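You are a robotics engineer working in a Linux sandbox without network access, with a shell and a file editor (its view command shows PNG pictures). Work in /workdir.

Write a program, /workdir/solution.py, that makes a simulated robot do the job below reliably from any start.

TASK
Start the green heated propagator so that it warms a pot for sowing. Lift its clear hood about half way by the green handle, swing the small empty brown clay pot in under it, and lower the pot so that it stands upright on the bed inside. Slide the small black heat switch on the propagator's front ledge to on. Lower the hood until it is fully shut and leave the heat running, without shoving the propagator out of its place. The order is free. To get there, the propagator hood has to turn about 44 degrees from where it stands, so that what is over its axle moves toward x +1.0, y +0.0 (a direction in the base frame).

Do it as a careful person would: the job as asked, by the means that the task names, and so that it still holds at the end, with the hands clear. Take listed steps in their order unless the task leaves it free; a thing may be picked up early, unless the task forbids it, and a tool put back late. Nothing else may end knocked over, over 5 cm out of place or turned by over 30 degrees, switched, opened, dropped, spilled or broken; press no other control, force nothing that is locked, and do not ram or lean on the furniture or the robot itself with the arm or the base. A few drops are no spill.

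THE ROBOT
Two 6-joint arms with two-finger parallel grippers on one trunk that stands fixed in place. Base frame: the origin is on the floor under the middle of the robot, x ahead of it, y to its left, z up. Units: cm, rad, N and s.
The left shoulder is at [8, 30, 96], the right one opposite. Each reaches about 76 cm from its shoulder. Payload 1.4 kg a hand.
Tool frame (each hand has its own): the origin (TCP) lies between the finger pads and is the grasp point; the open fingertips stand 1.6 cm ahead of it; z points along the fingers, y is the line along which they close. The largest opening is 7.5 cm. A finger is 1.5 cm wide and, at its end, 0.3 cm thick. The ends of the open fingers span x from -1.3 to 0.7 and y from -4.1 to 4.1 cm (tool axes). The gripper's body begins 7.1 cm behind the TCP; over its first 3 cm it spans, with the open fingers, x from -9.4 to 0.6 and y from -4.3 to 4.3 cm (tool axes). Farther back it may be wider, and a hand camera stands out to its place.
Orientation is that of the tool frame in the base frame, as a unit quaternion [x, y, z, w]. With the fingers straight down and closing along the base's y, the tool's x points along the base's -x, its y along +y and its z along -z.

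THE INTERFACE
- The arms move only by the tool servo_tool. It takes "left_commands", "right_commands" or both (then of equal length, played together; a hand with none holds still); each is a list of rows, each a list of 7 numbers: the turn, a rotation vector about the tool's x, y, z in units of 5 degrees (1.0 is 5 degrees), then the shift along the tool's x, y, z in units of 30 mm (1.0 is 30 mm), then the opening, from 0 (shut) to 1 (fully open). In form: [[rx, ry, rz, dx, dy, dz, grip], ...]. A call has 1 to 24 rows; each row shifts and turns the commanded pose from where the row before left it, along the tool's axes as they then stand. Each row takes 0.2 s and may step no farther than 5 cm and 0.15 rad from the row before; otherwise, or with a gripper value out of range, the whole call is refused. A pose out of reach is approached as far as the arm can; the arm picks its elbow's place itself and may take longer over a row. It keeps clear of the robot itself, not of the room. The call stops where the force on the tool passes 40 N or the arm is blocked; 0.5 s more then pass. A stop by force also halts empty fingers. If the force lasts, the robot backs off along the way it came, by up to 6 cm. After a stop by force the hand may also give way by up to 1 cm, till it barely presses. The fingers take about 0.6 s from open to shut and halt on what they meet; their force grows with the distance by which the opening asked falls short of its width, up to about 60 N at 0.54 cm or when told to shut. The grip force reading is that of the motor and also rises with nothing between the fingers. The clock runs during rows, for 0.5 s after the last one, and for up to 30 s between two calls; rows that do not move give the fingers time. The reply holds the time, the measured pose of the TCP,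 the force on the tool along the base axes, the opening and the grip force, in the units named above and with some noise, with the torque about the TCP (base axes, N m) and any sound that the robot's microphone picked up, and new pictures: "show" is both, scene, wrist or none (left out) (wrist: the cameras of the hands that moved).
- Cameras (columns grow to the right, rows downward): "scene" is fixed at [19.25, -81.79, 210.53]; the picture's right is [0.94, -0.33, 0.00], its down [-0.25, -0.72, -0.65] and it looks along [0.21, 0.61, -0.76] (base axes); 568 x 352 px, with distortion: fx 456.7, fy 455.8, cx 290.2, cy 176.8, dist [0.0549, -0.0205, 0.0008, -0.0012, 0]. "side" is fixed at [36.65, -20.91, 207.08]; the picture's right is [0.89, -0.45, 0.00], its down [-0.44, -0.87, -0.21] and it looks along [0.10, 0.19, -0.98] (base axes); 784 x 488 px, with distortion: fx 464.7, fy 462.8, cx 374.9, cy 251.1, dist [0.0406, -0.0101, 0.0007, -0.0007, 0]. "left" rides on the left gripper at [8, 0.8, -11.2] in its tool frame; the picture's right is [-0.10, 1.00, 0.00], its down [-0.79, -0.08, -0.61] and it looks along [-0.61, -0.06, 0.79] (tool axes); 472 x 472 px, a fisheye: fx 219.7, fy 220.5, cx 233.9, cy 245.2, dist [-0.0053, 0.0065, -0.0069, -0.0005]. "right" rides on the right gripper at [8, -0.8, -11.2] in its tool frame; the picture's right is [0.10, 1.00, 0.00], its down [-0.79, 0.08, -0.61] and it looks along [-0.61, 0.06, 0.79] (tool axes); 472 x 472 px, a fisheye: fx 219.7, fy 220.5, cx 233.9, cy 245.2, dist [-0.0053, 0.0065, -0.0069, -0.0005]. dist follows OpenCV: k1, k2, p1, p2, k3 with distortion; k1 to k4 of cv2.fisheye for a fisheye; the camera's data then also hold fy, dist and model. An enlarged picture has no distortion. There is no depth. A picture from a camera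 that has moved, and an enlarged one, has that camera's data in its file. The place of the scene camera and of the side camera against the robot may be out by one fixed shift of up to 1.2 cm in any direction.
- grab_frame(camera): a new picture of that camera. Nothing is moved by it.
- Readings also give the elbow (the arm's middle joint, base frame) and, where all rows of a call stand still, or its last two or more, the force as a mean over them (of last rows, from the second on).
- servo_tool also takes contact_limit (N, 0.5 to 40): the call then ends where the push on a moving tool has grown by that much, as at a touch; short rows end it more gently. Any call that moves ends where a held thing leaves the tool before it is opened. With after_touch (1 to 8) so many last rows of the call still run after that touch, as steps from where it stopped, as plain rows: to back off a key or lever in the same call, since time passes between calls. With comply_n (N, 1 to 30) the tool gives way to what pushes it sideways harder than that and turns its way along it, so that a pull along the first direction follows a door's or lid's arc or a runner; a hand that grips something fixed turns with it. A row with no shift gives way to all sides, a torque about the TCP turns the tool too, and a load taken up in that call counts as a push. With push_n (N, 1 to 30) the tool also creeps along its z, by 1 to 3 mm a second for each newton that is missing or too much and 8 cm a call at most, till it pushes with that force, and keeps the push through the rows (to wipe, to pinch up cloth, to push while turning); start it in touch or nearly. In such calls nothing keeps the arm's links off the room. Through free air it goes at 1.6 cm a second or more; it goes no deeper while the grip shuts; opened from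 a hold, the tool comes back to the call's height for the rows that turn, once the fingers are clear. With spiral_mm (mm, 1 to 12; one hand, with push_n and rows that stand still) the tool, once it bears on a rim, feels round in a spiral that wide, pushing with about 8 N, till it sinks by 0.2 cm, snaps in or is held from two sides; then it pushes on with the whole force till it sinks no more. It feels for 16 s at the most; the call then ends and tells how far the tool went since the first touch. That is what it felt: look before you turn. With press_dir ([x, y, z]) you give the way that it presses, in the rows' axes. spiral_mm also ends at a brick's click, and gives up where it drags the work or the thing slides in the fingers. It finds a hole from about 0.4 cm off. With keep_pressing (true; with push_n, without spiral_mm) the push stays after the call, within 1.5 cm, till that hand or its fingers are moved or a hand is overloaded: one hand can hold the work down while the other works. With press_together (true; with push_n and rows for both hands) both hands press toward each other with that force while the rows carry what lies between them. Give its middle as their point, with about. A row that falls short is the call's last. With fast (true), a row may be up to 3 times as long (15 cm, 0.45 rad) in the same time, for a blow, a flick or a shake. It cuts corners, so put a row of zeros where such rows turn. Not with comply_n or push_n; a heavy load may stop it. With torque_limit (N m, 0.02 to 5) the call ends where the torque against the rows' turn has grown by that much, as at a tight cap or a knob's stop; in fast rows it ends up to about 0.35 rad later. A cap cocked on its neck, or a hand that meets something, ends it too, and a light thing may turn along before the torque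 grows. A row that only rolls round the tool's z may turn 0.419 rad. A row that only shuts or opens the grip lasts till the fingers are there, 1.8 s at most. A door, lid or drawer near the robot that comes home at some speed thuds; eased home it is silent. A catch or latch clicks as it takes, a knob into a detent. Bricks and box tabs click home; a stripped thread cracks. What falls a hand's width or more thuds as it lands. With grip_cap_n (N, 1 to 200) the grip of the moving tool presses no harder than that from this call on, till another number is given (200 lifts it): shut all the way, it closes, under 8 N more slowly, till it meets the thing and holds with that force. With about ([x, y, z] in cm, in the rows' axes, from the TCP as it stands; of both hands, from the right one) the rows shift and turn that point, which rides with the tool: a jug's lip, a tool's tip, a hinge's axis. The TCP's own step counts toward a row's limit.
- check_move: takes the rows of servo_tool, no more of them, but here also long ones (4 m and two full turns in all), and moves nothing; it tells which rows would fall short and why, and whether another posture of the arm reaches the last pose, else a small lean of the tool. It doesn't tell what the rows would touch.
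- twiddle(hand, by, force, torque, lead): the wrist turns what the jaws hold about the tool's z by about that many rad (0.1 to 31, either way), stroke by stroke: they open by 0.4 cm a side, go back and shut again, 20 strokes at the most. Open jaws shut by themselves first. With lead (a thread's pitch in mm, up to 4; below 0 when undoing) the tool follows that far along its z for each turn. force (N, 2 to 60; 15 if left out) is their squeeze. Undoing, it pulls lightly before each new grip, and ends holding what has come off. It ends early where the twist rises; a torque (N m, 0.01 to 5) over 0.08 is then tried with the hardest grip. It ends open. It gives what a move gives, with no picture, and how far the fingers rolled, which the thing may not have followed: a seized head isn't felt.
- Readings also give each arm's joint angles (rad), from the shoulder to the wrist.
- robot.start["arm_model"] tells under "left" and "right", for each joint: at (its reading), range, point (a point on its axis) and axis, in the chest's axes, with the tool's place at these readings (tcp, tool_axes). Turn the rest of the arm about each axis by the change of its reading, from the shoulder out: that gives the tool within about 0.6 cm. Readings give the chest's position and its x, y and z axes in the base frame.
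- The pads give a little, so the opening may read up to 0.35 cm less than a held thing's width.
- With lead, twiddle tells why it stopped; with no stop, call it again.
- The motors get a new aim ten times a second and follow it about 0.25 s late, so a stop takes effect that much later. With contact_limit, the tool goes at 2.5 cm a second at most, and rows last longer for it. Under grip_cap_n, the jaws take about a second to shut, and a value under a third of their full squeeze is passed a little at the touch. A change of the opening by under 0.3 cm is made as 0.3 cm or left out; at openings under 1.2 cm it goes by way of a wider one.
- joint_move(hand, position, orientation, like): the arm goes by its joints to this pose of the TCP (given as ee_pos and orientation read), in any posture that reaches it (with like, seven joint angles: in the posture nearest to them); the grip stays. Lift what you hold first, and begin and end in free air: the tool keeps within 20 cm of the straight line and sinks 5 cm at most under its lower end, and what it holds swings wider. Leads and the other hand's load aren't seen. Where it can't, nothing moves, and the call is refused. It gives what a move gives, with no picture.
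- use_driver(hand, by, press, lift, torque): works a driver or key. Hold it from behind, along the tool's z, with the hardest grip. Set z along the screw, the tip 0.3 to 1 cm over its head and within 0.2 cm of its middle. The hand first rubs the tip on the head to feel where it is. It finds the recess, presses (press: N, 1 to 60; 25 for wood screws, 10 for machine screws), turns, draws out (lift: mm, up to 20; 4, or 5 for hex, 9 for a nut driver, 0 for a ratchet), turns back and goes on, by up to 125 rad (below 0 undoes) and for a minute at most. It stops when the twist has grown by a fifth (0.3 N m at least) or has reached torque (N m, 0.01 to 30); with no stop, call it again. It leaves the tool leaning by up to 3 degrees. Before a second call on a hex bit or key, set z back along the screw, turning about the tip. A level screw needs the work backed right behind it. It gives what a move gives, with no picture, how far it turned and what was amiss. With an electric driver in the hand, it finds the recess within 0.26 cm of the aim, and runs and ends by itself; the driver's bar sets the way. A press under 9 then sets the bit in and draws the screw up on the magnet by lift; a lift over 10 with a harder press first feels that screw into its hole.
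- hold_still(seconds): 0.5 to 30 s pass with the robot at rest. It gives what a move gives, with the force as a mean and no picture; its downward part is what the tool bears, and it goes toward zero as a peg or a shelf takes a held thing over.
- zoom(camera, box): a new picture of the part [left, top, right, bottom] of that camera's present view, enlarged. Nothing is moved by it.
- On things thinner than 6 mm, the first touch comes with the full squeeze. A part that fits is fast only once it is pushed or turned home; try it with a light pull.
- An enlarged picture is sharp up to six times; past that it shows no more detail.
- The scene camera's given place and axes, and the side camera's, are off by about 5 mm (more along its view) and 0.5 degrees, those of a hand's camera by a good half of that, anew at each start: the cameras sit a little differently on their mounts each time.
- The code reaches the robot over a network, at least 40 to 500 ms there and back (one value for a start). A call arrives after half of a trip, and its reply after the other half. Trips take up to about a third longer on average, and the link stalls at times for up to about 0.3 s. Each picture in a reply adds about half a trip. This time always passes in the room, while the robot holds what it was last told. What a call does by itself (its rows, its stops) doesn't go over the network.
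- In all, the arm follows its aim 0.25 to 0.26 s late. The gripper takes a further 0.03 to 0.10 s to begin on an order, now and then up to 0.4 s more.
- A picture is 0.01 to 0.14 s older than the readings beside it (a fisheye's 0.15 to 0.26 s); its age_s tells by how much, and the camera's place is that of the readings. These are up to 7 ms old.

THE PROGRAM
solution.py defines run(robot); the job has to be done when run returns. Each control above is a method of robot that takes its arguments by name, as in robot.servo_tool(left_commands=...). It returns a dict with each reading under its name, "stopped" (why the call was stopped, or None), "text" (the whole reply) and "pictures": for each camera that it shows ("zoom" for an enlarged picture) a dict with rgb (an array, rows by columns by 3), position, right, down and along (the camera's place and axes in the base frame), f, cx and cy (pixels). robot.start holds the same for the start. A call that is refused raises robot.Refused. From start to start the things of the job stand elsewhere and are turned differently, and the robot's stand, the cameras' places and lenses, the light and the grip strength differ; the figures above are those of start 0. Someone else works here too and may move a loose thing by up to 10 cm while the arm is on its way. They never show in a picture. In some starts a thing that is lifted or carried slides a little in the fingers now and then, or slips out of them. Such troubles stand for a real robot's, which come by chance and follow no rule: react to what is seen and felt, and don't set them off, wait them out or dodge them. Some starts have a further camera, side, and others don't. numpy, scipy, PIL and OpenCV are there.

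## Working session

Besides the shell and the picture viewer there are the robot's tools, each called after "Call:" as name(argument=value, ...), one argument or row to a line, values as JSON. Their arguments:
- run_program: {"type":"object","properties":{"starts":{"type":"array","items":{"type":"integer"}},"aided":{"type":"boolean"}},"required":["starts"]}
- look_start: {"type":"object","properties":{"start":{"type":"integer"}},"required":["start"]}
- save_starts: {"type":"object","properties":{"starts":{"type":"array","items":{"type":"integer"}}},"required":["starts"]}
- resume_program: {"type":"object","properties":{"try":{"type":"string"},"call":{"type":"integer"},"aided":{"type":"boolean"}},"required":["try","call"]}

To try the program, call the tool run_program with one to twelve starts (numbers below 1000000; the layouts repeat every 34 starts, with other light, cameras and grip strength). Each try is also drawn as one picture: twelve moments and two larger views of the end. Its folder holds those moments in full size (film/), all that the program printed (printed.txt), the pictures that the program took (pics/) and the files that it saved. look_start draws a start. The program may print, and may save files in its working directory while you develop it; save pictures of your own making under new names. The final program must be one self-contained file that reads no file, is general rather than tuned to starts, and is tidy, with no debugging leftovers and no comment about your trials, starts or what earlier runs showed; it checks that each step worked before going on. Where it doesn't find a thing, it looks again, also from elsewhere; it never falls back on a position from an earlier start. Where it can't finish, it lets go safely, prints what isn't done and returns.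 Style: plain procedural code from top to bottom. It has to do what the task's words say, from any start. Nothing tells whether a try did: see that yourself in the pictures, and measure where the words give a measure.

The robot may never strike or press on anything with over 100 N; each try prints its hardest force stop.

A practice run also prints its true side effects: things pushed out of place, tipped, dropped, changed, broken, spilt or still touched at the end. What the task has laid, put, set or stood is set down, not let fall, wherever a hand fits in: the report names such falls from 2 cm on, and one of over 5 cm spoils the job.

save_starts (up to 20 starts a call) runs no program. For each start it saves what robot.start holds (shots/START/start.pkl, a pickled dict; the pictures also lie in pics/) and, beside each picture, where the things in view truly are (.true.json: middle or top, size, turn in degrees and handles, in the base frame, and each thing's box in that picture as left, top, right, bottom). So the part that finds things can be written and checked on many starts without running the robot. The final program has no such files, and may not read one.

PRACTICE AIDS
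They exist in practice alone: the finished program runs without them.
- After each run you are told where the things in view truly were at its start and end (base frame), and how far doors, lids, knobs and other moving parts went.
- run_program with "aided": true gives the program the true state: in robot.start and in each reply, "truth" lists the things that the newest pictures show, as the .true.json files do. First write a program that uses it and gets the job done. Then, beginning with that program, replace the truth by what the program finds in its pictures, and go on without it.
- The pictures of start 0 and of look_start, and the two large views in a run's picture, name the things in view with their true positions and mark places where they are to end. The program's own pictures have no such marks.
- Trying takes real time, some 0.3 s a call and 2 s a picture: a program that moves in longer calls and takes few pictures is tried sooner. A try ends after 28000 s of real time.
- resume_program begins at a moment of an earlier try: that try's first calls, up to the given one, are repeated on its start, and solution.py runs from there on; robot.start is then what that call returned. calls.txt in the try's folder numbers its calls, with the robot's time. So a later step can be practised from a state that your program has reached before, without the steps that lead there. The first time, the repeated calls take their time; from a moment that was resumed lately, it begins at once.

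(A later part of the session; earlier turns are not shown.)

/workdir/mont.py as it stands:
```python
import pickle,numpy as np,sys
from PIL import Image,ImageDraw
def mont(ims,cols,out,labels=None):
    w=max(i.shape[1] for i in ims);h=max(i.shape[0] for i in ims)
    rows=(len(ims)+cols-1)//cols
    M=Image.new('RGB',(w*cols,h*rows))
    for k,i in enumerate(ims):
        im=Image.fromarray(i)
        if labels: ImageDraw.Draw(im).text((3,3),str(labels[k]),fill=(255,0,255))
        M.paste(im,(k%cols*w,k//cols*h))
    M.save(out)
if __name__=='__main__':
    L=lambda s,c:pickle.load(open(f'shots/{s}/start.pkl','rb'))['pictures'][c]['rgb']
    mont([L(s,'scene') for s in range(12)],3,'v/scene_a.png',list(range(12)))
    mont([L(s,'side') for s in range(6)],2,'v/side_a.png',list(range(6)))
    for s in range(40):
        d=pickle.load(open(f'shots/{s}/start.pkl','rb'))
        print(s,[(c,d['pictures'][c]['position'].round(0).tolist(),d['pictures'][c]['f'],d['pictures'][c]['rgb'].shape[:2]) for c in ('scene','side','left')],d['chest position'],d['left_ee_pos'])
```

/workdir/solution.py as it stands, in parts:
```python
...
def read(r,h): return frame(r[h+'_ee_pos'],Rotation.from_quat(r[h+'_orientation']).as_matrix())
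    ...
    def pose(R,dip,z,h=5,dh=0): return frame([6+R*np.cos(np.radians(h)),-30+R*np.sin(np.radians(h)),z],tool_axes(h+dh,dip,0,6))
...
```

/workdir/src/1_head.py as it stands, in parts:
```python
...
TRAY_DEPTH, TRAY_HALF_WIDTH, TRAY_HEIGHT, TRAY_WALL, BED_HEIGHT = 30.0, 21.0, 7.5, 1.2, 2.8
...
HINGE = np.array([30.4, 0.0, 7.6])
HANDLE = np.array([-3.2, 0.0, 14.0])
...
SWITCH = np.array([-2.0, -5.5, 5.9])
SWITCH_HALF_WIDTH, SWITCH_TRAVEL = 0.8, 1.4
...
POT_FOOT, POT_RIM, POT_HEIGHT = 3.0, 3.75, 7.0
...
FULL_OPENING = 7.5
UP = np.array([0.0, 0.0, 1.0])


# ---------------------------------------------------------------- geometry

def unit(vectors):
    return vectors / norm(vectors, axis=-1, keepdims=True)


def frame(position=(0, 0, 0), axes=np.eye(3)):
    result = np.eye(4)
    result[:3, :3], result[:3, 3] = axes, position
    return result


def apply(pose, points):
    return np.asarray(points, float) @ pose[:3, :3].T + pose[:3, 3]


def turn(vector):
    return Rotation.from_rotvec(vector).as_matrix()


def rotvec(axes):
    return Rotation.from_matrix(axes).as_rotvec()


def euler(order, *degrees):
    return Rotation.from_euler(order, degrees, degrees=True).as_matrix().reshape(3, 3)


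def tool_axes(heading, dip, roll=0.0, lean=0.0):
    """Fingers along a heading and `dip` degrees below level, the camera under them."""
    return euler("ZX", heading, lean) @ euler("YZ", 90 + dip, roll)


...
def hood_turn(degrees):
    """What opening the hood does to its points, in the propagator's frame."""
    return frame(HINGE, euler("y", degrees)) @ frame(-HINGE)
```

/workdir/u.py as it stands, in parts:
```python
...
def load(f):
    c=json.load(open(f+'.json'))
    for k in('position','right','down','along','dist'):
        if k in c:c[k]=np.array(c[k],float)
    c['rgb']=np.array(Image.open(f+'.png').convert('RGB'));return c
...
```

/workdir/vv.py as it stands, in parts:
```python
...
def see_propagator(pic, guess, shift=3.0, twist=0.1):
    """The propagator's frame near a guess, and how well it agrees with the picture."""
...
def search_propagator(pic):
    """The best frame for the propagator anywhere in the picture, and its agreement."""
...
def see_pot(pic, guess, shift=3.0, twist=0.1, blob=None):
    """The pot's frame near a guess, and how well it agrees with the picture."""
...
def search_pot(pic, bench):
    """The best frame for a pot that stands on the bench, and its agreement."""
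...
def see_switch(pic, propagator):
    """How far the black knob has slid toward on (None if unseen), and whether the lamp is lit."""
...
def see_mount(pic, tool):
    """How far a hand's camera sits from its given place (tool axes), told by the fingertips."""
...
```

```bash
cd /workdir && cat > src/3_motion.py <<'EOF'

# ---------------------------------------------------------------- moving and looking

def take_readings(hand, reply):
    side = hand["side"]
    axes = Rotation.from_quat(reply[side + "_orientation"]).as_matrix()
    hand["pose"], hand["width"] = frame(reply[side + "_ee_pos"], axes), reply[side + "_grip_width"]


def new_hand(robot, side):
    """A hand's state. Its aim is the commanded pose; its trim makes up for the joints' friction."""
    hand = {"robot": robot, "side": side, "opening": FULL_OPENING, "trim": np.zeros(3),
            "mount": np.zeros(3), "mount_score": 0.8}
    take_readings(hand, robot.start)
    hand["aim"] = hand["pose"]
    return hand


def row(start, end, opening):
    step = inv(start) @ end
    return np.r_[np.degrees(rotvec(step[:3, :3])) / 5, step[:3, 3] / 3, opening / FULL_OPENING].tolist()


def between(start, end, stride):
    """Poses along the straight way, at most `stride` cm apart, without the first."""
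    shift, twist = (end - start)[:3, 3], rotvec(end[:3, :3] @ start[:3, :3].T)
    count = int(max(norm(shift), 25 * norm(twist)) / stride) + 1
    return [frame(start[:3, 3] + part * shift, turn(part * twist) @ start[:3, :3])
            for part in np.arange(1, count + 1) / count]


def move(hand, *goals, opening=None, stride=3.0, **options):
    """Go through the goals and come to rest. Tells whether nothing stopped the hand."""
    hand["opening"] = hand["opening"] if opening is None else opening
    path = [hand["aim"]]
    for goal in goals:
        path += between(path[-1], frame(hand["trim"]) @ goal, stride)
    rows = [row(start, end, hand["opening"]) for start, end in zip(path, path[1:] + path[-1:])]
    hand["aim"] = path[-1]
    for first in range(0, len(rows), 24):
        reply = hand["robot"].servo_tool(**{hand["side"] + "_commands": rows[first:first + 24]}, **options)
        take_readings(hand, reply)
        dmove(hand, reply)  #D
        if reply["stopped"] or "out of reach" in reply["text"]:
            hand["aim"], hand["trim"] = hand["pose"], np.zeros(3)
            return False
    return True


def travel(hand, *goals, **options):
    """A long move, for which the trim of the last place no longer holds."""
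    hand["trim"] = np.zeros(3)
    return move(hand, *goals, **options)


def relax(hand):
    """Stop pressing on whatever the hand touches."""
    travel(hand, hand["pose"], stride=1.0)


def settle(hand, goal, tolerance=0.15, stride=1.5):
    """Go to the goal and trim the aim until the readings agree. Tells whether they came close."""
    for _ in range(6):
        if not move(hand, goal, stride=stride):
            return False
        error = (goal - hand["pose"])[:3, 3]
        if norm(error) < tolerance or norm(hand["trim"] + error) > 2.5:
            break
        hand["trim"] = hand["trim"] + error
    return norm(error) < 3 * tolerance


def set_opening(hand, opening, **options):
    """Work the fingers with the hand at rest."""
    here = frame(-hand["trim"]) @ hand["aim"]
    move(hand, here, here, here, opening=opening, **options)


def reachable(hand, *goals):
    path = [hand["aim"], *goals]
    rows = [row(start, end, hand["opening"]) for start, end in zip(path, goals)]
    return "fall short" not in hand["robot"].check_move(**{hand["side"] + "_commands": rows})["text"]


def look(hand):
    """A picture from the hand's camera, with the camera's place set right by the fingertips."""
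    pic = dict(hand["robot"].grab_frame(camera=hand["side"])["pictures"][hand["side"]])
    if hand["width"] > FULL_OPENING - 0.1:
        mount, score = see_mount(pic, hand["pose"])
        dlog('   mount', mount, score)  #D
        if score > hand["mount_score"] and norm(mount) < 1.5:
            hand["mount"], hand["mount_score"] = mount, score
    pic["position"] = pic["position"] + hand["pose"][:3, :3] @ hand["mount"]
    dpic(hand, pic)  #D
    return pic


def lookouts(hand):
    """Poses over the bench's near edge from which a hand can search, in the order to try them."""
    outward = 1 if hand["side"] == "left" else -1
    return [frame([x, y * outward, z], tool_axes(heading * outward, dip)) for x, y, z, heading, dip in
            ((36, 29, 110, 0, 60), (36, 20, 114, -15, 60), (36, 42, 114, 15, 60), (40, 29, 120, 0, 70))]


def find_propagator(hand):
    for lookout in lookouts(hand):
        travel(hand, lookout)
        propagator, score = search_propagator(look(hand))
        dpose('search prop', propagator, score)  #D
        if score > 0.45:
            return propagator
    raise Unfinished("the propagator was not found")


def sight_propagator(hand, guess):
    """Measure the propagator anew from where the hand is. Gives its frame and the picture."""
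    for shift in (2.0, 6.0):
        pic = look(hand)
        propagator, score = see_propagator(pic, guess, shift)
        dpose('sight prop', propagator, score)  #D
        if score > 0.25:
            return propagator, pic
    raise Unfinished("the propagator was lost from sight")

EOF
cat > src/4_task.py <<'EOF'

# ---------------------------------------------------------------- the switch

def heat_is_on(hand, propagator):
    travel(hand, propagator @ frame([-12, -3, 15], tool_axes(0, 45)), opening=FULL_OPENING)
    propagator, pic = sight_propagator(hand, propagator)
    slide, lit = see_switch(pic, propagator)
    dlog('   switch', slide, lit)  #D
    return lit and (slide is None or slide > SWITCH_TRAVEL - 0.3)


def pinch_pose(tip, roll):
    """The tool's pose that puts the open left fingertip at `tip`, from the switch's middle."""
    return frame(SWITCH + tip, tool_axes(0, 21, roll)) @ frame([-0.5, -FULL_OPENING / 2, -1.6])


def slide_switch(hand, propagator):
    """Squeeze the knob toward the ledge's end, since a plain push would shove the propagator."""
    before = pinch_pose([-6.0, 1.7, 1.5], 0)
    travel(hand, propagator @ before)
    for tip in ([-2.2, 1.7, 0.5], [0.3, 1.7, 0.2]):
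        propagator, _ = sight_propagator(hand, propagator)
        settle(hand, propagator @ pinch_pose(tip, 0), 0.2)
    propagator, _ = sight_propagator(hand, propagator)
    dtips(hand, propagator)  #D
    settle(hand, propagator @ pinch_pose([0.3, SWITCH_HALF_WIDTH + 0.15, 0.0], 0))
    dtips(hand, propagator)  #D
    astride = propagator @ pinch_pose([0.3, SWITCH_HALF_WIDTH - 0.2, -0.6], 12)
    move(hand, propagator @ pinch_pose([0.3, SWITCH_HALF_WIDTH - 0.4, 0.0], 0), astride, stride=1.0)
    dtips(hand, sight_propagator(hand, propagator)[0])  #D
    for opening in (6.5, 5.8, 5.0):
        move(hand, astride, opening=opening, grip_cap_n=35)
        dtips(hand, sight_propagator(hand, propagator)[0])  #D
    relax(hand)
    set_opening(hand, 6.8, grip_cap_n=200)
    move(hand, frame(UP * 0.7) @ hand["pose"], propagator @ before, stride=1.5)


def switch_on(hand, propagator):
    for _ in range(3):
        if heat_is_on(hand, propagator):
            return
        slide_switch(hand, propagator)
    if not heat_is_on(hand, propagator):
        raise Unfinished("the heat switch did not slide to on")


# ---------------------------------------------------------------- the hood

def handle_pose(angle, back=0.0):
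    """Level fingers over and under the handle of the hood that stands at `angle`."""
    return frame(apply(hood_turn(angle), HANDLE) + [0.2 - back, 0, 0], tool_axes(0, -angle / 4, 90))


def hood_angle(hand, propagator):
    """The hood's angle, told by the hand at its handle."""
    x, _, z = apply(inv(propagator), hand["pose"][:3, 3]) - HINGE
    return np.degrees(np.arctan2(z, -x) - np.arctan2((HANDLE - HINGE)[2], (HINGE - HANDLE)[0]))


def swing_hood(hand, propagator, start, end, stride):
    angles = np.linspace(start, end, int(abs(end - start) * 0.6 / stride) + 2)[1:]
    return move(hand, *[propagator @ handle_pose(angle) for angle in angles])


def lift_hood(hand, propagator):
    travel(hand, propagator @ handle_pose(0, 9), opening=FULL_OPENING)
    propagator, _ = sight_propagator(hand, propagator)
    move(hand, propagator @ handle_pose(0, 4), opening=4.0)
    propagator, _ = sight_propagator(hand, propagator)
    settle(hand, propagator @ handle_pose(0), 0.2)
    dtips(hand, sight_propagator(hand, propagator)[0])  #D
    set_opening(hand, HANDLE_GRIP)
    for a in range(0, 50, 10):  #D
        swing_hood(hand, propagator, a, a + 10, 1.0)  #D
        look(hand)  #D
    return propagator


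def shut_hood(hand, propagator):
    swing_hood(hand, propagator, HOOD_OPEN, 25, 1.0)
    swing_hood(hand, propagator, 25, 6, 1.0)
    swing_hood(hand, propagator, 6, -3, 0.3)
    relax(hand)
    set_opening(hand, 3.5)
    move(hand, propagator @ handle_pose(0, 9), stride=1.5)


# ---------------------------------------------------------------- the pot

def bearing(point):
    """The heading from the right shoulder to a point, in degrees."""
    return np.degrees(np.arctan2(point[1] - RIGHT_SHOULDER[1], point[0] - RIGHT_SHOULDER[0]))


def headed(pose, heading):
    """The frame, turned about its z until its x has that heading."""
    left = unit(np.cross(pose[:3, 2], euler("z", heading)[:, 0]))
    return frame(pose[:3, 3], np.column_stack([np.cross(left, pose[:3, 2]), left, pose[:3, 2]]))


def wall_pose(pot, back=0.0, above=0.0):
    """The tool's pose with one finger in the pot and one outside its right wall."""
    grasp = frame([0.6 - back, -3.2, POT_HEIGHT - 0.75 + above], tool_axes(0, 26, lean=6))
    return headed(pot, bearing(pot[:3, 3]) - 8) @ grasp


def find_pot(hand, bench):
    for lookout in lookouts(hand):
        travel(hand, lookout, opening=FULL_OPENING)
        pot, score = search_pot(look(hand), bench)
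        dpose('search pot', pot, score)  #D
        if score > 0.5:
            return pot
    raise Unfinished("the pot was not found")


def sight_pot(hand, guess):
    pic = look(hand)
    pot, score = see_pot(pic, guess)
    dpose('sight pot', pot, score)  #D
    if score < 0.5:
        pot, score = search_pot(pic, guess[2, 3])
        dpose('search pot', pot, score)  #D
    return pot if score > 0.4 else None


def pick_pot(hand, pot):
    travel(hand, wall_pose(pot, 7, 9))
    pot = sight_pot(hand, pot)
    move(hand, wall_pose(pot, 0, 6), opening=3.6)
    pot = sight_pot(hand, pot)
    settle(hand, wall_pose(pot, 0, 3), 0.2)
    pot = sight_pot(hand, pot)
    settle(hand, wall_pose(pot), 0.15, 1.0)
    pot = sight_pot(hand, pot)
    dpose('tool in grasp', inv(wall_pose(pot)) @ hand["pose"], 0)  #D
    set_opening(hand, 1.5)
    set_opening(hand, 0.0)
    pot = sight_pot(hand, pot)
    dpose('tool in grasp', inv(wall_pose(pot)) @ hand["pose"], 0)  #D
    held = inv(hand["pose"]) @ pot
    move(hand, frame(UP * 5.5) @ hand["pose"], stride=1.5)
    pot = sight_pot(hand, hand["pose"] @ held)
    dpose('tool in grasp', inv(wall_pose(pot)) @ hand["pose"], 0)  #D
    return inv(hand["pose"]) @ pot


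def carry_pose(hand, held, place, lean=0.0):
    """The tool's pose that brings the held pot's foot to `place`, leaning back by `lean` degrees."""
    pot = hand["pose"] @ held
    pot = headed(pot, np.degrees(np.arctan2(hand["pose"][1, 2], hand["pose"][0, 2])))
    tip = frame(UP * POT_FOOT * np.sin(np.radians(lean)), euler("y", -lean))
    return headed(place, bearing(place[:3, 3]) - 12) @ tip @ inv(pot) @ hand["pose"]


def place_pot(hand, held, propagator):
    beside = frame([10, -TRAY_HALF_WIDTH - 10, 4.5])
    travel(hand, carry_pose(hand, held, propagator @ beside), stride=2.0)
    propagator, _ = sight_propagator(hand, propagator)
    held = inv(hand["pose"]) @ sight_pot(hand, hand["pose"] @ held)
    for inset, lean in ((9, 0), (8, 0), (7, 0), (6.3, 0), (6.2, 4), (6.1, 8), (6, 12), (6, 16)):
        spot = frame([inset, inset - TRAY_HALF_WIDTH, BED_HEIGHT])
        over = frame([-0.5, -0.5, TRAY_HEIGHT - BED_HEIGHT + 1.5]) @ spot
        spare = frame(0.8 * euler("z", bearing((propagator @ spot)[:3, 3]))[:, 0])
        if reachable(hand, *[spare @ carry_pose(hand, held, propagator @ at, lean) for at in (over, spot)]):
            break
    else:
        raise Unfinished("the bed is out of reach")
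    dlog('   inset', inset, lean)  #D
    beside[2, 3] = over[2, 3] + 0.5
    settle(hand, carry_pose(hand, held, propagator @ beside, lean), 0.5)
    propagator, _ = sight_propagator(hand, propagator)
    dpose('pot in prop', inv(propagator) @ hand["pose"] @ held, 0)  #D
    settle(hand, carry_pose(hand, held, propagator @ over, lean), 0.4)
    propagator, _ = sight_propagator(hand, propagator)
    held = inv(hand["pose"]) @ sight_pot(hand, hand["pose"] @ held)
    dpose('pot in prop', inv(propagator) @ hand["pose"] @ held, 0)  #D
    settle(hand, carry_pose(hand, held, propagator @ over, lean), 0.3)
    down = carry_pose(hand, held, propagator @ spot, lean)
    settle(hand, frame(UP * 1.2) @ down, 0.3, 1.0)
    for depth in np.arange(-0.6, 3.1, 0.6):
        height = hand["pose"][2, 3]
        move(hand, frame(-UP * depth) @ down, stride=0.3)
        if depth > 0 and height - hand["pose"][2, 3] < 0.2:
            break
    look(hand)  #D
    relax(hand)
    set_opening(hand, 1.6)
    set_opening(hand, 3.2)
    move(hand, frame(UP * 5) @ hand["pose"] @ frame([0, 0, -2.0]), stride=1.0)
    look(hand)  #D
    travel(hand, headed(propagator @ spot, bearing((propagator @ spot)[:3, 3])) @ frame([-13, 0, 17], tool_axes(0, 40)))
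    look(hand)  #D
    travel(hand, lookouts(hand)[0])


def run(robot):
    robot = dstart(robot)  #D
    left, right = new_hand(robot, "left"), new_hand(robot, "right")
    for hand in (left, right):
        look(hand)
        travel(hand, frame([-5, 0, 1]) @ hand["pose"])
    propagator = find_propagator(left)
    switch_on(left, propagator)
    pot = find_pot(right, propagator[2, 3])
    seen, _ = sight_propagator(right, propagator)
    propagator = lift_hood(left, propagator)
    held = pick_pot(right, pot)
    place_pot(right, held, seen)
    shut_hood(left, propagator)
    heat_is_on(left, propagator)
EOF
cat > src/9_debug.py <<'EOF'


import pickle, sys
D = {}
def dlog(*a):
    a = [np.round(x, 2) if isinstance(x, (np.ndarray, float)) else x for x in a]
    print(*a, file=D['f'], flush=True)
class Proxy:
    def __init__(s, r): s.r = r; s.start = r.start
    def __getattr__(s, n):
        f = getattr(s.r, n)
        if n == 'Refused' or not callable(f): return f
        def g(**k):
            r = f(**k); D['n'] += 1; D['last'] = r
            for t in r.get('truth', []) or []: D['T'][t['name']] = t
            return r
        return g
def dstart(robot):
    np.set_printoptions(suppress=True, linewidth=200)
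    D.update(f=open('log.txt', 'w'), n=0, T={t['name']: t for t in robot.start.get('truth', []) or []}, s='')
    return Proxy(robot)
def dtruth():
    T = D['T']; g = lambda n, k: T.get(n, {}).get(k)
    s = f"hood {g('propagator hood','now')} sw {g('heat switch','now')} prop {g('heated propagator','centre')} {g('heated propagator','yaw')} pot {g('clay pot','centre')} tilt {g('clay pot','tilt')}"
    if s == D['s'] or not T: return ''
    D['s'] = s; return '\n      TRUE ' + s
def dwho():
    f = sys._getframe(2); names = []
    while f and f.f_code.co_name != 'run': names.append(f.f_code.co_name); f = f.f_back
    return '<'.join(n for n in names if n not in ('move', 'look'))[:40]
def dmove(hand, r):
    h = hand['side']
    extra = [l for l in r['text'].split('\n') if not l.startswith(('left_', 'right_', 'chest', 't:')) and 'joints allow' not in l and 'mean' not in l]
    dlog(f"#{D['n']} t={r['t']:.0f} {h[0]} {dwho()} at", hand['pose'][:3, 3], 'lag', (hand['pose'] - hand['aim'])[:3, 3], 'trim', hand['trim'].round(1), f"F={np.round(r[h+'_force']).astype(int)} w={hand['width']} gf={r[h+'_gripper_force']}", r['stopped'] or '', extra or '', dtruth())
def dpic(hand, pic):
    dlog(f"#{D['n']} pic {hand['side']} {dwho()}", dtruth())
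    pickle.dump({'pic': pic, 'pose': hand['pose'], 'width': hand['width'], 'T': dict(D['T']), 'who': dwho()}, open(f"p{D['n']:03d}.pkl", 'wb'))
def dpose(tag, P, score):
    if P is None: dlog('  ', tag, None)
    else: dlog('  ', tag, P[:3, 3], np.degrees(rotvec(P[:3, :3])).round(1), float(score))
def dtips(hand, P):
    w = hand['width'] / 2
    t = apply(inv(P) @ hand['pose'], [[0.5, w, 1.6], [0.5, -w, 1.6]])
    dlog('   tips', t[0], t[1])
EOF
python - <<'EOF'
import re
s=open('/workdir/src/1_head.py').read()
s=s.replace('''UP = np.array([0.0, 0.0, 1.0])
''','''UP = np.array([0.0, 0.0, 1.0])
RIGHT_SHOULDER = np.array([6.0, -30.0])

HOOD_OPEN = 50.0
HANDLE_GRIP = 1.0


class Unfinished(Exception):
    """A step of the job could not be done."""
''')
open('/workdir/src/1_head.py','w').write(s)
EOF
cat > build.sh <<'EOF'
#!/bin/bash
cd /workdir
if [ "$1" = final ]; then cat src/[1-8]_*.py | grep -v '#D$' > solution.py; else cat src/[1-9]_*.py > solution.py; fi
cat src/[1-8]_*.py | grep -v '#D$' > vv.py
python -c "import solution" && wc -l solution.py
EOF
chmod +x build.sh && ./build.sh
```

```text
704 solution.py
```

Call:
run_program(
  starts=[0],
  aided=true,
)

```text
start 0: the program ran to its end; ended at 157 s after 104 calls; force stops 0; side effects: none; picture: runs/008_start0/film.png
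truly, at the start (base frame, cm): propagator hood middle [70.7, 23.0, 102.8], turned to -0.0 degrees (shut 0.0, open 100.0); clay pot middle [57.4, -34.0, 90.5], turned 144.0 degrees; propagator bed top [71.0, 23.0, 89.8], turned 0.0 degrees; heat switch middle [54.0, 17.5, 92.9], slid to 0.0 (shut 0.0, open 1.4); broad bean seed middle [53.6, -9.1, 87.7], turned -13.0 degrees; broad bean seed middle [56.4, -9.1, 87.7], turned 2.0 degrees; bean saucer middle [55.0, -8.0, 88.0], turned 0.0 degrees; broad bean seed middle [53.6, -6.9, 87.7], turned 3.0 degrees; broad bean seed middle [56.4, -6.9, 87.7], turned -12.0 degrees; heated propagator middle [69.0, 23.0, 90.7], turned 0.0 degrees; vent slider middle [71.0, 20.5, 106.7], slid to 0.0 (shut 0.0, open 4.8); top chest drawer middle [69.3, 55.0, 74.4], slid to 0.0 (shut 0.0, open 44.5); right store cupboard door middle [50.7, -42.7, 49.0], turned to 0.0 degrees (shut 0.0, open 108.0); soaking saucer middle [59.0, 68.0, 89.0], turned 0.0 degrees
truly, at the end (base frame, cm): propagator hood middle [70.5, 25.8, 102.8], turned to -0.0 degrees (shut 0.0, open 100.0); clay pot middle [62.3, 1.3, 90.5], turned 168.0 degrees; propagator bed top [70.8, 25.8, 89.8], turned -2.0 degrees; heat switch middle [53.6, 19.5, 92.9], slid to 1.4 (shut 0.0, open 1.4); vent slider middle [70.7, 23.3, 106.7], slid to 0.0 (shut 0.0, open 4.8); heated propagator middle [68.8, 25.9, 90.7], turned -2.0 degrees; broad bean seed middle [53.6, -6.9, 87.7], turned 3.0 degrees; broad bean seed middle [56.4, -6.9, 87.7], turned -12.0 degrees; bean saucer middle [55.0, -8.0, 88.0], turned 0.0 degrees; broad bean seed middle [53.6, -9.1, 87.7], turned -13.0 degrees; broad bean seed middle [56.4, -9.1, 87.7], turned 2.0 degrees
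truly, parts that move: propagator hood turns from 0 (shut) to 100 (open) degrees: -0 at the start, -0 to 47.1 on the way, -0 at the end; heat switch slides from 0 (shut) to 14 (open) mm: 0 at the start, 0 to 14 on the way, 14 at the end; vent slider slides from 0 (shut) to 48 (open) mm: 0 at the start, 0 to 0 on the way, 0 at the end; top chest drawer slides from 0 (shut) to 445 (open) mm: 0 at the start, 0 to 0 on the way, 0 at the end; right store cupboard door turns from 0 (shut) to 108 (open) degrees: 0 at the start, 0 to 0 on the way, 0 at the end
```

```bash
cd /workdir && cat $(ls -d runs/* | tail -1)/log.txt | cut -c1-260
```

```text
   mount [-0.26  0.01  0.54] 0.99
#1 pic left  
      TRUE hood -0.0 sw 0.0 prop [69.0, 23.0, 90.7] 0.0 pot [57.4, -34.0, 90.5] tilt 0
#2 t=2 l travel at [34.82 29.73 89.28] lag [ 0.06  0.   -0.19] trim [0. 0. 0.] F=[4 0 2] w=7.5 gf=0.1   
   mount [ 0.14  0.03 -0.12] 0.96
#3 pic right  
#4 t=4 r travel at [ 34.76 -29.8   89.34] lag [ 0.14  0.02 -0.07] trim [0. 0. 0.] F=[4 0 0] w=7.5 gf=0.0   
#5 t=6 l travel<find_propagator at [ 36.16  28.98 109.62] lag [ 0.16 -0.02 -0.38] trim [0. 0. 0.] F=[-1  1 -3] w=7.5 gf=0.1   
   mount [-0.33 -0.03  0.58] 0.81
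#6 pic left find_propagator 
   search prop [57.14 23.33 87.89] [ 1.3 -1.6 -0.1] 0.89
#7 t=9 l travel<heat_is_on<switch_on at [ 44.72  20.09 102.86] lag [0.   0.08 0.39] trim [0. 0. 0.] F=[-1  1  1] w=7.5 gf=0.1   
   mount [-0.12 -0.3  -0.32] 0.67
#8 pic left sight_propagator<heat_is_on<switch_on 
   sight prop [56.78 22.89 88.18] [ 0.2 -1.8  0.4] 0.76
   switch 0.13 False
#9 t=12 l travel<slide_switch<switch_on at [47.73 15.6  96.35] lag [ 0.15 -0.01  0.46] trim [0. 0. 0.] F=[-1  1  2] w=7.5 gf=0.1   
   mount [-0.27 -0.03  0.57] 0.99
#10 pic left sight_propagator<slide_switch<switch_on 
   sight prop [56.   22.68 88.24] [-0.7 -0.3  0.8] 0.76
#11 t=14 l settle<slide_switch<switch_on at [50.33 15.09 95.86] lag [-0.22 -0.06  0.11] trim [0. 0. 0.] F=[-4  1  0] w=7.5 gf=0.1   
#12 t=16 l settle<slide_switch<switch_on at [50.57 15.14 95.75] lag [-0.2  -0.06  0.11] trim [ 0.2  0.1 -0.1] F=[-4  1 -1] w=7.5 gf=0.1   
   mount [-0.24 -0.05  0.87] 0.65
#13 pic left sight_propagator<slide_switch<switch_on 
   sight prop [55.95 22.92 88.17] [-0.7 -0.   1. ] 0.72
#14 t=18 l settle<slide_switch<switch_on at [52.98 15.28 95.34] lag [-0.3  -0.18  0.05] trim [ 0.2  0.1 -0.1] F=[-4  2  0] w=7.5 gf=0.0   
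   mount [-0.33 -0.11  0.27] 0.78
#15 pic left sight_propagator<slide_switch<switch_on 
   sight prop [56.13 22.88 88.15] [-0.5 -1.3  0.8] 0.67
   tips [-1.81 -3.87  6.1 ] [ -1.79 -11.37   6.16]
#16 t=20 l settle<slide_switch<switch_on at [53.17 14.82 95.08] lag [-0.13  0.17  0.1 ] trim [ 0.2  0.1 -0.1] F=[-2  2  1] w=7.5 gf=0.0   
#17 t=21 l settle<slide_switch<switch_on at [53.06 14.52 95.08] lag [-0.15  0.1   0.08] trim [ 0.1 -0.2 -0.1] F=[-2  2  0] w=7.5 gf=0.1   
   tips [-1.72 -4.63  5.86] [ -1.73 -12.13   5.9 ]
#18 t=24 l slide_switch<switch_on at [53.16 14.2  94.27] lag [0.2  0.16 0.62] trim [ 0.1 -0.2 -0.1] F=[-1  1  2] w=7.5 gf=0.0   
   mount [-0.29 -0.11  0.71] 0.67
#19 pic left sight_propagator<slide_switch<switch_on 
   sight prop [56.15 22.46 88.18] [-0.5 -1.8  0.5] 0.63
   tips [-1.32 -4.5   5.75] [ -1.77 -11.87   4.4 ]
#20 t=26 l slide_switch<switch_on at [53.2  14.51 94.28] lag [0.24 0.47 0.63] trim [ 0.1 -0.2 -0.1] F=[0 1 1] w=6.52 gf=1.5   
      TRUE hood -0.0 sw 0.07 prop [69.0, 23.0, 90.7] 0.0 pot [57.4, -34.0, 90.5] tilt 0
#21 pic left sight_propagator<slide_switch<switch_on 
   sight prop [56.   22.42 88.13] [-0.7 -1.2  0.6] 0.6
   tips [-1.25 -4.63  5.73] [ -1.58 -11.02   4.47]
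#22 t=28 l slide_switch<switch_on at [53.21 14.32 94.32] lag [0.25 0.28 0.67] trim [ 0.1 -0.2 -0.1] F=[ 1  0 -1] w=5.72 gf=5.4 stopped in row 1 (left hand): the held thing left the tool; the commanded pose is now the measured one ['stopped in row 1 (left hand)
      TRUE hood -0.0 sw 0.84 prop [69.0, 23.0, 90.7] 0.0 pot [57.4, -34.0, 90.5] tilt 0
#23 pic left sight_propagator<slide_switch<switch_on 
   sight prop [56.09 22.57 88.2 ] [-0.6 -1.8  0.6] 0.61
   tips [-1.28 -5.36  5.63] [ -1.61 -10.97   4.54]
#24 t=30 l slide_switch<switch_on at [53.16 14.05 94.28] lag [ 0.33 -0.16  0.53] trim [0. 0. 0.] F=[ 3 -1  2] w=5.14 gf=13.0   
      TRUE hood -0.0 sw 1.4 prop [69.0, 23.1, 90.7] 0.0 pot [57.4, -34.0, 90.5] tilt 0
#25 pic left sight_propagator<slide_switch<switch_on 
   sight prop [56.17 22.54 88.18] [-0.5 -1.8  0.3] 0.65
   tips [-1.37 -5.91  5.57] [ -1.71 -10.95   4.61]
#26 t=32 l travel<relax<slide_switch<switch_on at [53.2  14.1  94.31] lag [0.04 0.05 0.03] trim [0. 0. 0.] F=[1 0 0] w=5.14 gf=12.7   
#27 t=34 l set_opening<slide_switch<switch_on at [53.24 14.09 94.35] lag [0.08 0.04 0.07] trim [0. 0. 0.] F=[1 0 0] w=6.84 gf=0.1   
#28 t=36 l slide_switch<switch_on at [47.03 15.14 96.42] lag [ 0.3  -0.12 -0.02] trim [0. 0. 0.] F=[ 4 -1  0] w=6.84 gf=0.2   
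#29 t=38 l travel<heat_is_on<switch_on at [ 44.59  19.96 102.36] lag [-0.13 -0.05 -0.11] trim [0. 0. 0.] F=[-3  0 -2] w=7.5 gf=0.2   
   mount [ 0.75 -0.63 -1.61] 0.68
#30 pic left sight_propagator<heat_is_on<switch_on 
   sight prop [56.78 23.15 88.19] [ 0.2 -1.8  0.4] 0.71
   switch 1.58 True
#31 t=42 r travel<find_pot at [ 36.32 -29.01 109.5 ] lag [ 0.32 -0.01 -0.5 ] trim [0. 0. 0.] F=[-1  0 -3] w=7.5 gf=0.0   
   mount [ 0.12  0.02 -0.2 ] 0.96
#32 pic right find_pot 
   search pot [ 57.21 -34.02  86.1 ] [-2.1  0.1 -0.3] 0.86
   mount [ 0.12  0.02 -0.2 ] 0.96
#33 pic right sight_propagator 
   sight prop [53.29 23.36 84.12] [-2.2  2.2  2.1] 0.74
#34 t=47 l travel<lift_hood at [ 44.73  22.91 101.66] lag [-0.02 -0.12  0.12] trim [0. 0. 0.] F=[-3  0  3] w=7.5 gf=0.1   
   mount [-0.87  0.16  1.07] 0.6
#35 pic left sight_propagator<lift_hood 
   sight prop [55.85 23.13 88.12] [-1.  -1.6  1.2] 0.8
#36 t=49 l lift_hood at [ 48.26  23.19 102.08] lag [-0.21 -0.04  0.16] trim [0. 0. 0.] F=[-3  0  2] w=4.0 gf=0.0   
#37 pic left sight_propagator<lift_hood 
   sight prop [55.73 23.05 88.14] [-0.8 -1.5  1.2] 0.8
#38 t=52 l settle<lift_hood at [ 52.11  23.09 102.19] lag [-0.25 -0.1   0.14] trim [0. 0. 0.] F=[-4  1  0] w=4.0 gf=0.0   
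#39 t=53 l settle<lift_hood at [ 52.4   23.14 102.07] lag [-0.21 -0.15  0.15] trim [ 0.2  0.1 -0.1] F=[-4  0  0] w=4.0 gf=0.0   
#40 pic left sight_propagator<lift_hood 
   sight prop [55.33 22.37 88.64] [-4.6 -1.7 -1.5] 0.39
   tips [-0.96  0.04 15.56] [-0.96  0.32 11.57]
#41 t=55 l set_opening<lift_hood at [ 52.47  23.12 101.87] lag [-0.14 -0.17 -0.05] trim [ 0.2  0.1 -0.1] F=[-3  1  0] w=1.0 gf=0.3   
#42 t=58 l swing_hood<lift_hood at [ 53.92  23.2  105.16] lag [-0.15 -0.2  -2.54] trim [ 0.2  0.1 -0.1] F=[ 0 -1 -5] w=1.0 gf=0.7   
      TRUE hood 5.2 sw 1.4 prop [69.0, 23.1, 90.7] 0.0 pot [57.4, -34.0, 90.5] tilt 0
#43 pic left lift_hood 
#44 t=61 l swing_hood<lift_hood at [ 56.49  23.28 111.16] lag [-0.03 -0.26 -1.97] trim [ 0.2  0.1 -0.1] F=[-2  0 -3] w=1.0 gf=0.3   
      TRUE hood 15.9 sw 1.4 prop [69.0, 23.1, 90.7] 0.0 pot [57.4, -34.0, 90.5] tilt 0
#45 pic left lift_hood 
#46 t=64 l swing_hood<lift_hood at [ 59.78  23.33 116.57] lag [-0.09 -0.35 -1.49] trim [ 0.2  0.1 -0.1] F=[-6  0 -2] w=1.0 gf=0.4   
      TRUE hood 26.4 sw 1.4 prop [69.0, 23.1, 90.7] 0.0 pot [57.4, -34.0, 90.5] tilt 0
#47 pic left lift_hood 
#48 t=67 l swing_hood<lift_hood at [ 63.98  23.42 121.2 ] lag [-0.05 -0.41 -1.13] trim [ 0.2  0.1 -0.1] F=[-6  1 -4] w=1.0 gf=0.6   
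      TRUE hood 36.7 sw 1.4 prop [69.0, 23.1, 90.7] 0.0 pot [57.4, -34.0, 90.5] tilt 0
#49 pic left lift_hood 
#50 t=70 l swing_hood<lift_hood at [ 68.79  23.55 124.96] lag [-0.08 -0.44 -0.85] trim [ 0.2  0.1 -0.1] F=[-8  1 -5] w=1.0 gf=0.4   
      TRUE hood 46.6 sw 1.4 prop [69.0, 23.1, 90.7] 0.0 pot [57.4, -34.0, 90.5] tilt 0
#51 pic left lift_hood 
#52 t=73 r travel<pick_pot at [ 50.56 -35.11 101.68] lag [0.27 0.08 0.27] trim [0. 0. 0.] F=[1 1 2] w=7.5 gf=0.2   
   mount [-0.15  0.39  1.27] 0.49
#53 pic right sight_pot<pick_pot 
   sight pot [ 57.1  -34.75  86.21] [-2.8  0.6 -1. ] 0.93
#54 t=75 r pick_pot at [ 56.98 -37.05  98.32] lag [-0.11  0.35 -0.29] trim [0. 0. 0.] F=[-4  1  0] w=3.6 gf=0.1   
#55 pic right sight_pot<pick_pot 
   sight pot [ 57.13 -34.66  86.41] [-2.8  0.8 -2.1] 0.93
#56 t=77 r settle<pick_pot at [ 57.4  -37.21  96.19] lag [0.27 0.25 0.38] trim [0. 0. 0.] F=[1 0 1] w=3.6 gf=0.1   
#57 t=78 r settle<pick_pot at [ 57.07 -37.51  95.63] lag [0.22 0.2  0.21] trim [-0.3 -0.3 -0.4] F=[0 0 1] w=3.6 gf=0.0   
#58 pic right sight_pot<pick_pot 
   sight pot [ 57.04 -34.52  86.45] [-2.9  2.2 -2.7] 0.92
#59 t=81 r settle<pick_pot at [ 57.08 -37.57  92.83] lag [0.2  0.15 0.36] trim [-0.3 -0.3 -0.4] F=[0 0 2] w=3.6 gf=0.1   
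#60 pic right sight_pot<pick_pot 
   sight pot [ 57.2  -34.33  86.38] [-2.8  1.5 -3. ] 0.95
   tool in grasp [-0.02 -0.32 -0.12] [0.4 0.5 0.4] 0.0
#61 t=83 r set_opening<pick_pot at [ 57.11 -37.55  92.8 ] lag [0.23 0.17 0.33] trim [-0.3 -0.3 -0.4] F=[-2  0  1] w=1.5 gf=0.3   
      TRUE hood 46.6 sw 1.4 prop [69.0, 23.1, 90.7] 0.0 pot [57.3, -34.1, 90.6] tilt 2
#62 t=85 r set_opening<pick_pot at [ 57.22 -37.56  92.93] lag [0.34 0.16 0.46] trim [-0.3 -0.3 -0.4] F=[-1  0  2] w=0.86 gf=60.1   
      TRUE hood 46.6 sw 1.4 prop [69.0, 23.1, 90.7] 0.0 pot [57.5, -34.4, 90.6] tilt 2
#63 pic right sight_pot<pick_pot 
   sight pot [ 57.46 -34.69  86.48] [-2.5  0.2 -4.2] 0.94
   tool in grasp [ 0.01  0.08 -0.16] [ 0.2  1.4 -0.2] 0.0
#64 t=88 r pick_pot at [ 56.51 -37.51  95.82] lag [-0.44  0.3  -2.23] trim [-0.3 -0.3 -0.4] F=[-4  1 -5] w=0.72 gf=59.7   
      TRUE hood 46.6 sw 1.4 prop [69.0, 23.1, 90.7] 0.0 pot [57.3, -34.4, 93.2] tilt 4
#65 pic right sight_pot<pick_pot 
   sight pot [ 57.3  -34.84  89.14] [-4.2 -1.  -4.6] 0.93
   tool in grasp [ 0.03 -0.01 -0.59] [-0.3  6.3  0.8] 0.0
#66 t=92 r travel<place_pot at [ 64.98 -10.4   94.9 ] lag [-0.37 -0.4  -1.06] trim [0. 0. 0.] F=[-7 -2 -3] w=0.7 gf=60.2   
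      TRUE hood 46.6 sw 1.4 prop [69.0, 23.1, 90.7] 0.0 pot [64.2, -7.2, 92.1] tilt 3
#67 pic right sight_propagator<place_pot 
   sight prop [53.08 23.53 85.01] [-2.7  0.8  2.9] 0.64
#68 pic right sight_pot<place_pot 
   sight pot [63.92 -7.49 88.32] [-1.9  4.7 17.8] 0.79
   inset 6.2 4
#74 t=98 r settle<place_pot at [64.83 -9.69 99.57] lag [-0.11 -0.27 -3.03] trim [0. 0. 0.] F=[-2 -1 -5] w=0.7 gf=59.7   
      TRUE hood 46.6 sw 1.4 prop [69.0, 23.1, 90.7] 0.0 pot [64.3, -6.5, 96.7] tilt 1
#75 pic right sight_propagator<place_pot 
   sight prop [53.47 23.31 85.  ] [-3.6 -0.   0.7] 0.82
   pot in prop [ 10.36 -30.73   5.97] [ 0.6  0.8 16.4] 0.0
#76 t=102 r settle<place_pot at [ 62.1   -0.19 101.69] lag [ 1.84 -6.16 -0.15] trim [0. 0. 0.] F=[ -7 -11   0] w=0.7 gf=60.4   
      TRUE hood 46.8 sw 1.4 prop [69.2, 25.2, 90.7] -2.0 pot [61.5, 2.1, 98.3] tilt 10
#77 pic right sight_propagator<place_pot 
      TRUE hood 46.8 sw 1.4 prop [69.2, 25.3, 90.7] -2.0 pot [61.4, 2.2, 98.3] tilt 10
   sight prop [53.8  23.25 86.11] [-2.7  0.7 -0.8] 0.72
#78 pic right sight_pot<place_pot 
   sight pot [61.58  1.61 94.66] [-13.1  -1.   23.9] 0.89
   pot in prop [  8.   -21.92   7.62] [-10.5  -2.4  24.6] 0.0
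#79 t=104 r settle<place_pot at [ 62.45   0.05 101.57] lag [ 1.78 -5.4  -0.95] trim [0. 0. 0.] F=[ -7 -10  -2] w=0.7 gf=59.8   
      TRUE hood 47.0 sw 1.4 prop [69.2, 25.7, 90.7] -3.0 pot [61.5, 2.4, 98.3] tilt 7
#80 t=107 r settle<place_pot at [63.04  0.31 98.09] lag [ 2.04 -5.29  0.59] trim [0. 0. 0.] F=[ 5 -6  6] w=0.7 gf=60.1   
      TRUE hood 47.0 sw 1.4 prop [69.5, 26.6, 90.7] -4.0 pot [62.2, 2.8, 94.9] tilt 6
#81 t=108 r place_pot at [63.11  0.34 97.45] lag [ 2.11 -5.26  0.55] trim [0. 0. 0.] F=[ 2 -6  4] w=0.7 gf=60.0   
      TRUE hood 47.0 sw 1.4 prop [69.6, 26.8, 90.7] -4.0 pot [62.3, 2.8, 94.3] tilt 6
#82 t=110 r place_pot at [63.15  0.34 97.13] lag [ 2.15 -5.26  0.83] trim [0. 0. 0.] F=[ 1 -5  5] w=0.7 gf=59.9   
      TRUE hood 47.0 sw 1.4 prop [69.6, 26.9, 90.7] -5.0 pot [62.3, 2.9, 94.0] tilt 6
#83 t=111 r place_pot at [63.2   0.42 96.71] lag [ 2.2  -5.18  1.01] trim [0. 0. 0.] F=[ 1 -6  4] w=0.7 gf=60.4   
      TRUE hood 47.0 sw 1.4 prop [69.6, 27.0, 90.7] -5.0 pot [62.4, 2.9, 93.6] tilt 6
#84 t=113 r place_pot at [63.26  0.45 96.38] lag [ 2.26 -5.15  1.28] trim [0. 0. 0.] F=[ 0 -6  4] w=0.7 gf=59.8   
      TRUE hood 47.0 sw 1.4 prop [69.7, 27.1, 90.7] -5.0 pot [62.5, 3.0, 93.3] tilt 6
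#85 t=114 r place_pot at [63.3   0.5  96.03] lag [ 2.3  -5.1   1.53] trim [0. 0. 0.] F=[ 0 -8  5] w=0.7 gf=60.1   
      TRUE hood 47.0 sw 1.4 prop [69.7, 27.2, 90.7] -5.0 pot [62.5, 3.0, 93.0] tilt 6
#86 t=117 r place_pot at [63.35  0.53 95.44] lag [ 2.35 -5.07  1.54] trim [0. 0. 0.] F=[-1 -8  4] w=0.7 gf=60.2   
      TRUE hood 47.1 sw 1.4 prop [69.7, 27.3, 90.7] -5.0 pot [62.6, 3.1, 92.4] tilt 5
#87 t=118 r place_pot at [63.38  0.48 94.89] lag [ 2.38 -5.12  1.59] trim [0. 0. 0.] F=[ -1 -10   4] w=0.7 gf=59.7   
      TRUE hood 47.1 sw 1.4 prop [69.8, 27.3, 90.7] -5.0 pot [62.6, 3.1, 91.9] tilt 5
#88 pic right place_pot 
#89 t=121 r travel<relax<place_pot at [63.07 -0.11 94.32] lag [-0.31 -0.59 -0.57] trim [0. 0. 0.] F=[-8 -5 -2] w=0.7 gf=60.3   
      TRUE hood 47.1 sw 1.4 prop [69.8, 27.3, 90.7] -5.0 pot [62.0, 2.8, 91.2] tilt 4
#90 t=123 r set_opening<place_pot at [63.32  0.05 94.72] lag [-0.06 -0.43 -0.17] trim [0. 0. 0.] F=[-6 -4 -2] w=1.6 gf=0.6   
      TRUE hood 47.1 sw 1.4 prop [69.8, 27.3, 90.7] -5.0 pot [62.3, 2.8, 90.6] tilt 2
#91 t=124 r set_opening<place_pot at [63.44  0.1  94.88] lag [ 0.06 -0.38 -0.01] trim [0. 0. 0.] F=[-4 -3  0] w=3.2 gf=0.0   
      TRUE hood 47.1 sw 1.4 prop [69.8, 27.3, 90.7] -5.0 pot [62.4, 2.7, 90.5] tilt 0
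#92 t=127 r place_pot at [62.22 -0.57 99.19] lag [ 0.42 -0.15 -1.71] trim [0. 0. 0.] F=[ 0  0 -2] w=3.2 gf=0.1   
#93 pic right place_pot 
#94 t=130 r travel<place_pot at [ 50.08   1.79 106.07] lag [ 0.61  0.02 -0.94] trim [0. 0. 0.] F=[7 4 2] w=3.2 gf=0.0   
#95 pic right place_pot 
#96 t=134 r travel<place_pot at [ 36.52 -28.86 109.89] lag [ 0.52  0.14 -0.11] trim [0. 0. 0.] F=[1 2 0] w=3.2 gf=0.0   
      TRUE hood 47.1 sw 1.4 prop [69.7, 27.3, 90.7] -5.0 pot [62.4, 2.7, 90.5] tilt 0
#97 t=139 l swing_hood<shut_hood at [ 58.31  24.91 114.96] lag [ 0.22  1.3  -0.71] trim [ 0.2  0.1 -0.1] F=[2 2 1] w=1.04 gf=8.4   
      TRUE hood 23.6 sw 1.4 prop [68.9, 25.9, 90.7] -2.0 pot [62.3, 1.3, 90.5] tilt 0
#98 t=141 l swing_hood<shut_hood at [ 56.39  25.13 111.66] lag [3.03 1.78 6.24] trim [ 0.2  0.1 -0.1] F=[-1  0 -1] w=0.96 gf=3.9 stopped in row 5 (left hand): the held thing left the tool; the commanded pose is now the measured one ['stopped in row 5 (left han
      TRUE hood 17.2 sw 1.4 prop [68.9, 25.9, 90.7] -2.0 pot [62.3, 1.3, 90.5] tilt 0
#99 t=146 l swing_hood<shut_hood at [ 52.4   24.04 101.84] lag [0.28 0.88 1.56] trim [0. 0. 0.] F=[3 1 3] w=0.96 gf=3.2   
      TRUE hood -0.0 sw 1.4 prop [68.8, 25.9, 90.7] -2.0 pot [62.3, 1.3, 90.5] tilt 0
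#100 t=148 l travel<relax<shut_hood at [ 52.39  24.18 101.92] lag [-0.01  0.14  0.08] trim [0. 0. 0.] F=[ 1  0 -1] w=0.96 gf=2.7   
#101 t=150 l set_opening<shut_hood at [ 52.38  24.15 101.92] lag [-0.02  0.11  0.08] trim [0. 0. 0.] F=[0 1 0] w=3.46 gf=0.0   
#102 t=152 l shut_hood at [ 43.58  22.89 101.8 ] lag [ 0.22 -0.1  -0.01] trim [0. 0. 0.] F=[ 3 -1 -2] w=3.46 gf=0.2   
#103 t=156 l travel<heat_is_on at [ 43.28  19.94 102.85] lag [-0.12 -0.07 -0.01] trim [0. 0. 0.] F=[-2  1 -2] w=7.46 gf=0.1   
   mount [ 0.84 -0.72 -2.12] 0.71
#104 pic left sight_propagator<heat_is_on 
   sight prop [56.54 25.63 88.31] [ 1.7 -2.2  0.8] 0.59
   switch 0.38 False
```

```bash
cd /workdir && cat > pv.py <<'EOF'
import sys,pickle,glob,numpy as np,cv2
from mont import mont
# usage: pv.py run cols scale n n n ...
d=sys.argv[1];cols=int(sys.argv[2]);sc=float(sys.argv[3]);ims=[];names=[]
for n in sys.argv[4:]:
    dd=d
    if ':' in n: s,n=n.split(':'); dd=d.split('_')[0]+'_start'+s
    p=pickle.load(open(f'runs/{dd}/p{int(n):03d}.pkl','rb'));im=np.ascontiguousarray(p['pic']['rgb'][::-1,::-1])
    ims.append(cv2.resize(im,None,fx=sc,fy=sc,interpolation=cv2.INTER_AREA if sc<1 else cv2.INTER_CUBIC));names.append(f"{dd[9:]}:{n} {p['who'][:22]}")
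mont(ims,cols,'v/a.png',names)
EOF
python pv.py 008_start0 4 0.8 15 23 40 51 53 58 63 65 67 75 77 95
```

```text
(no output)
```

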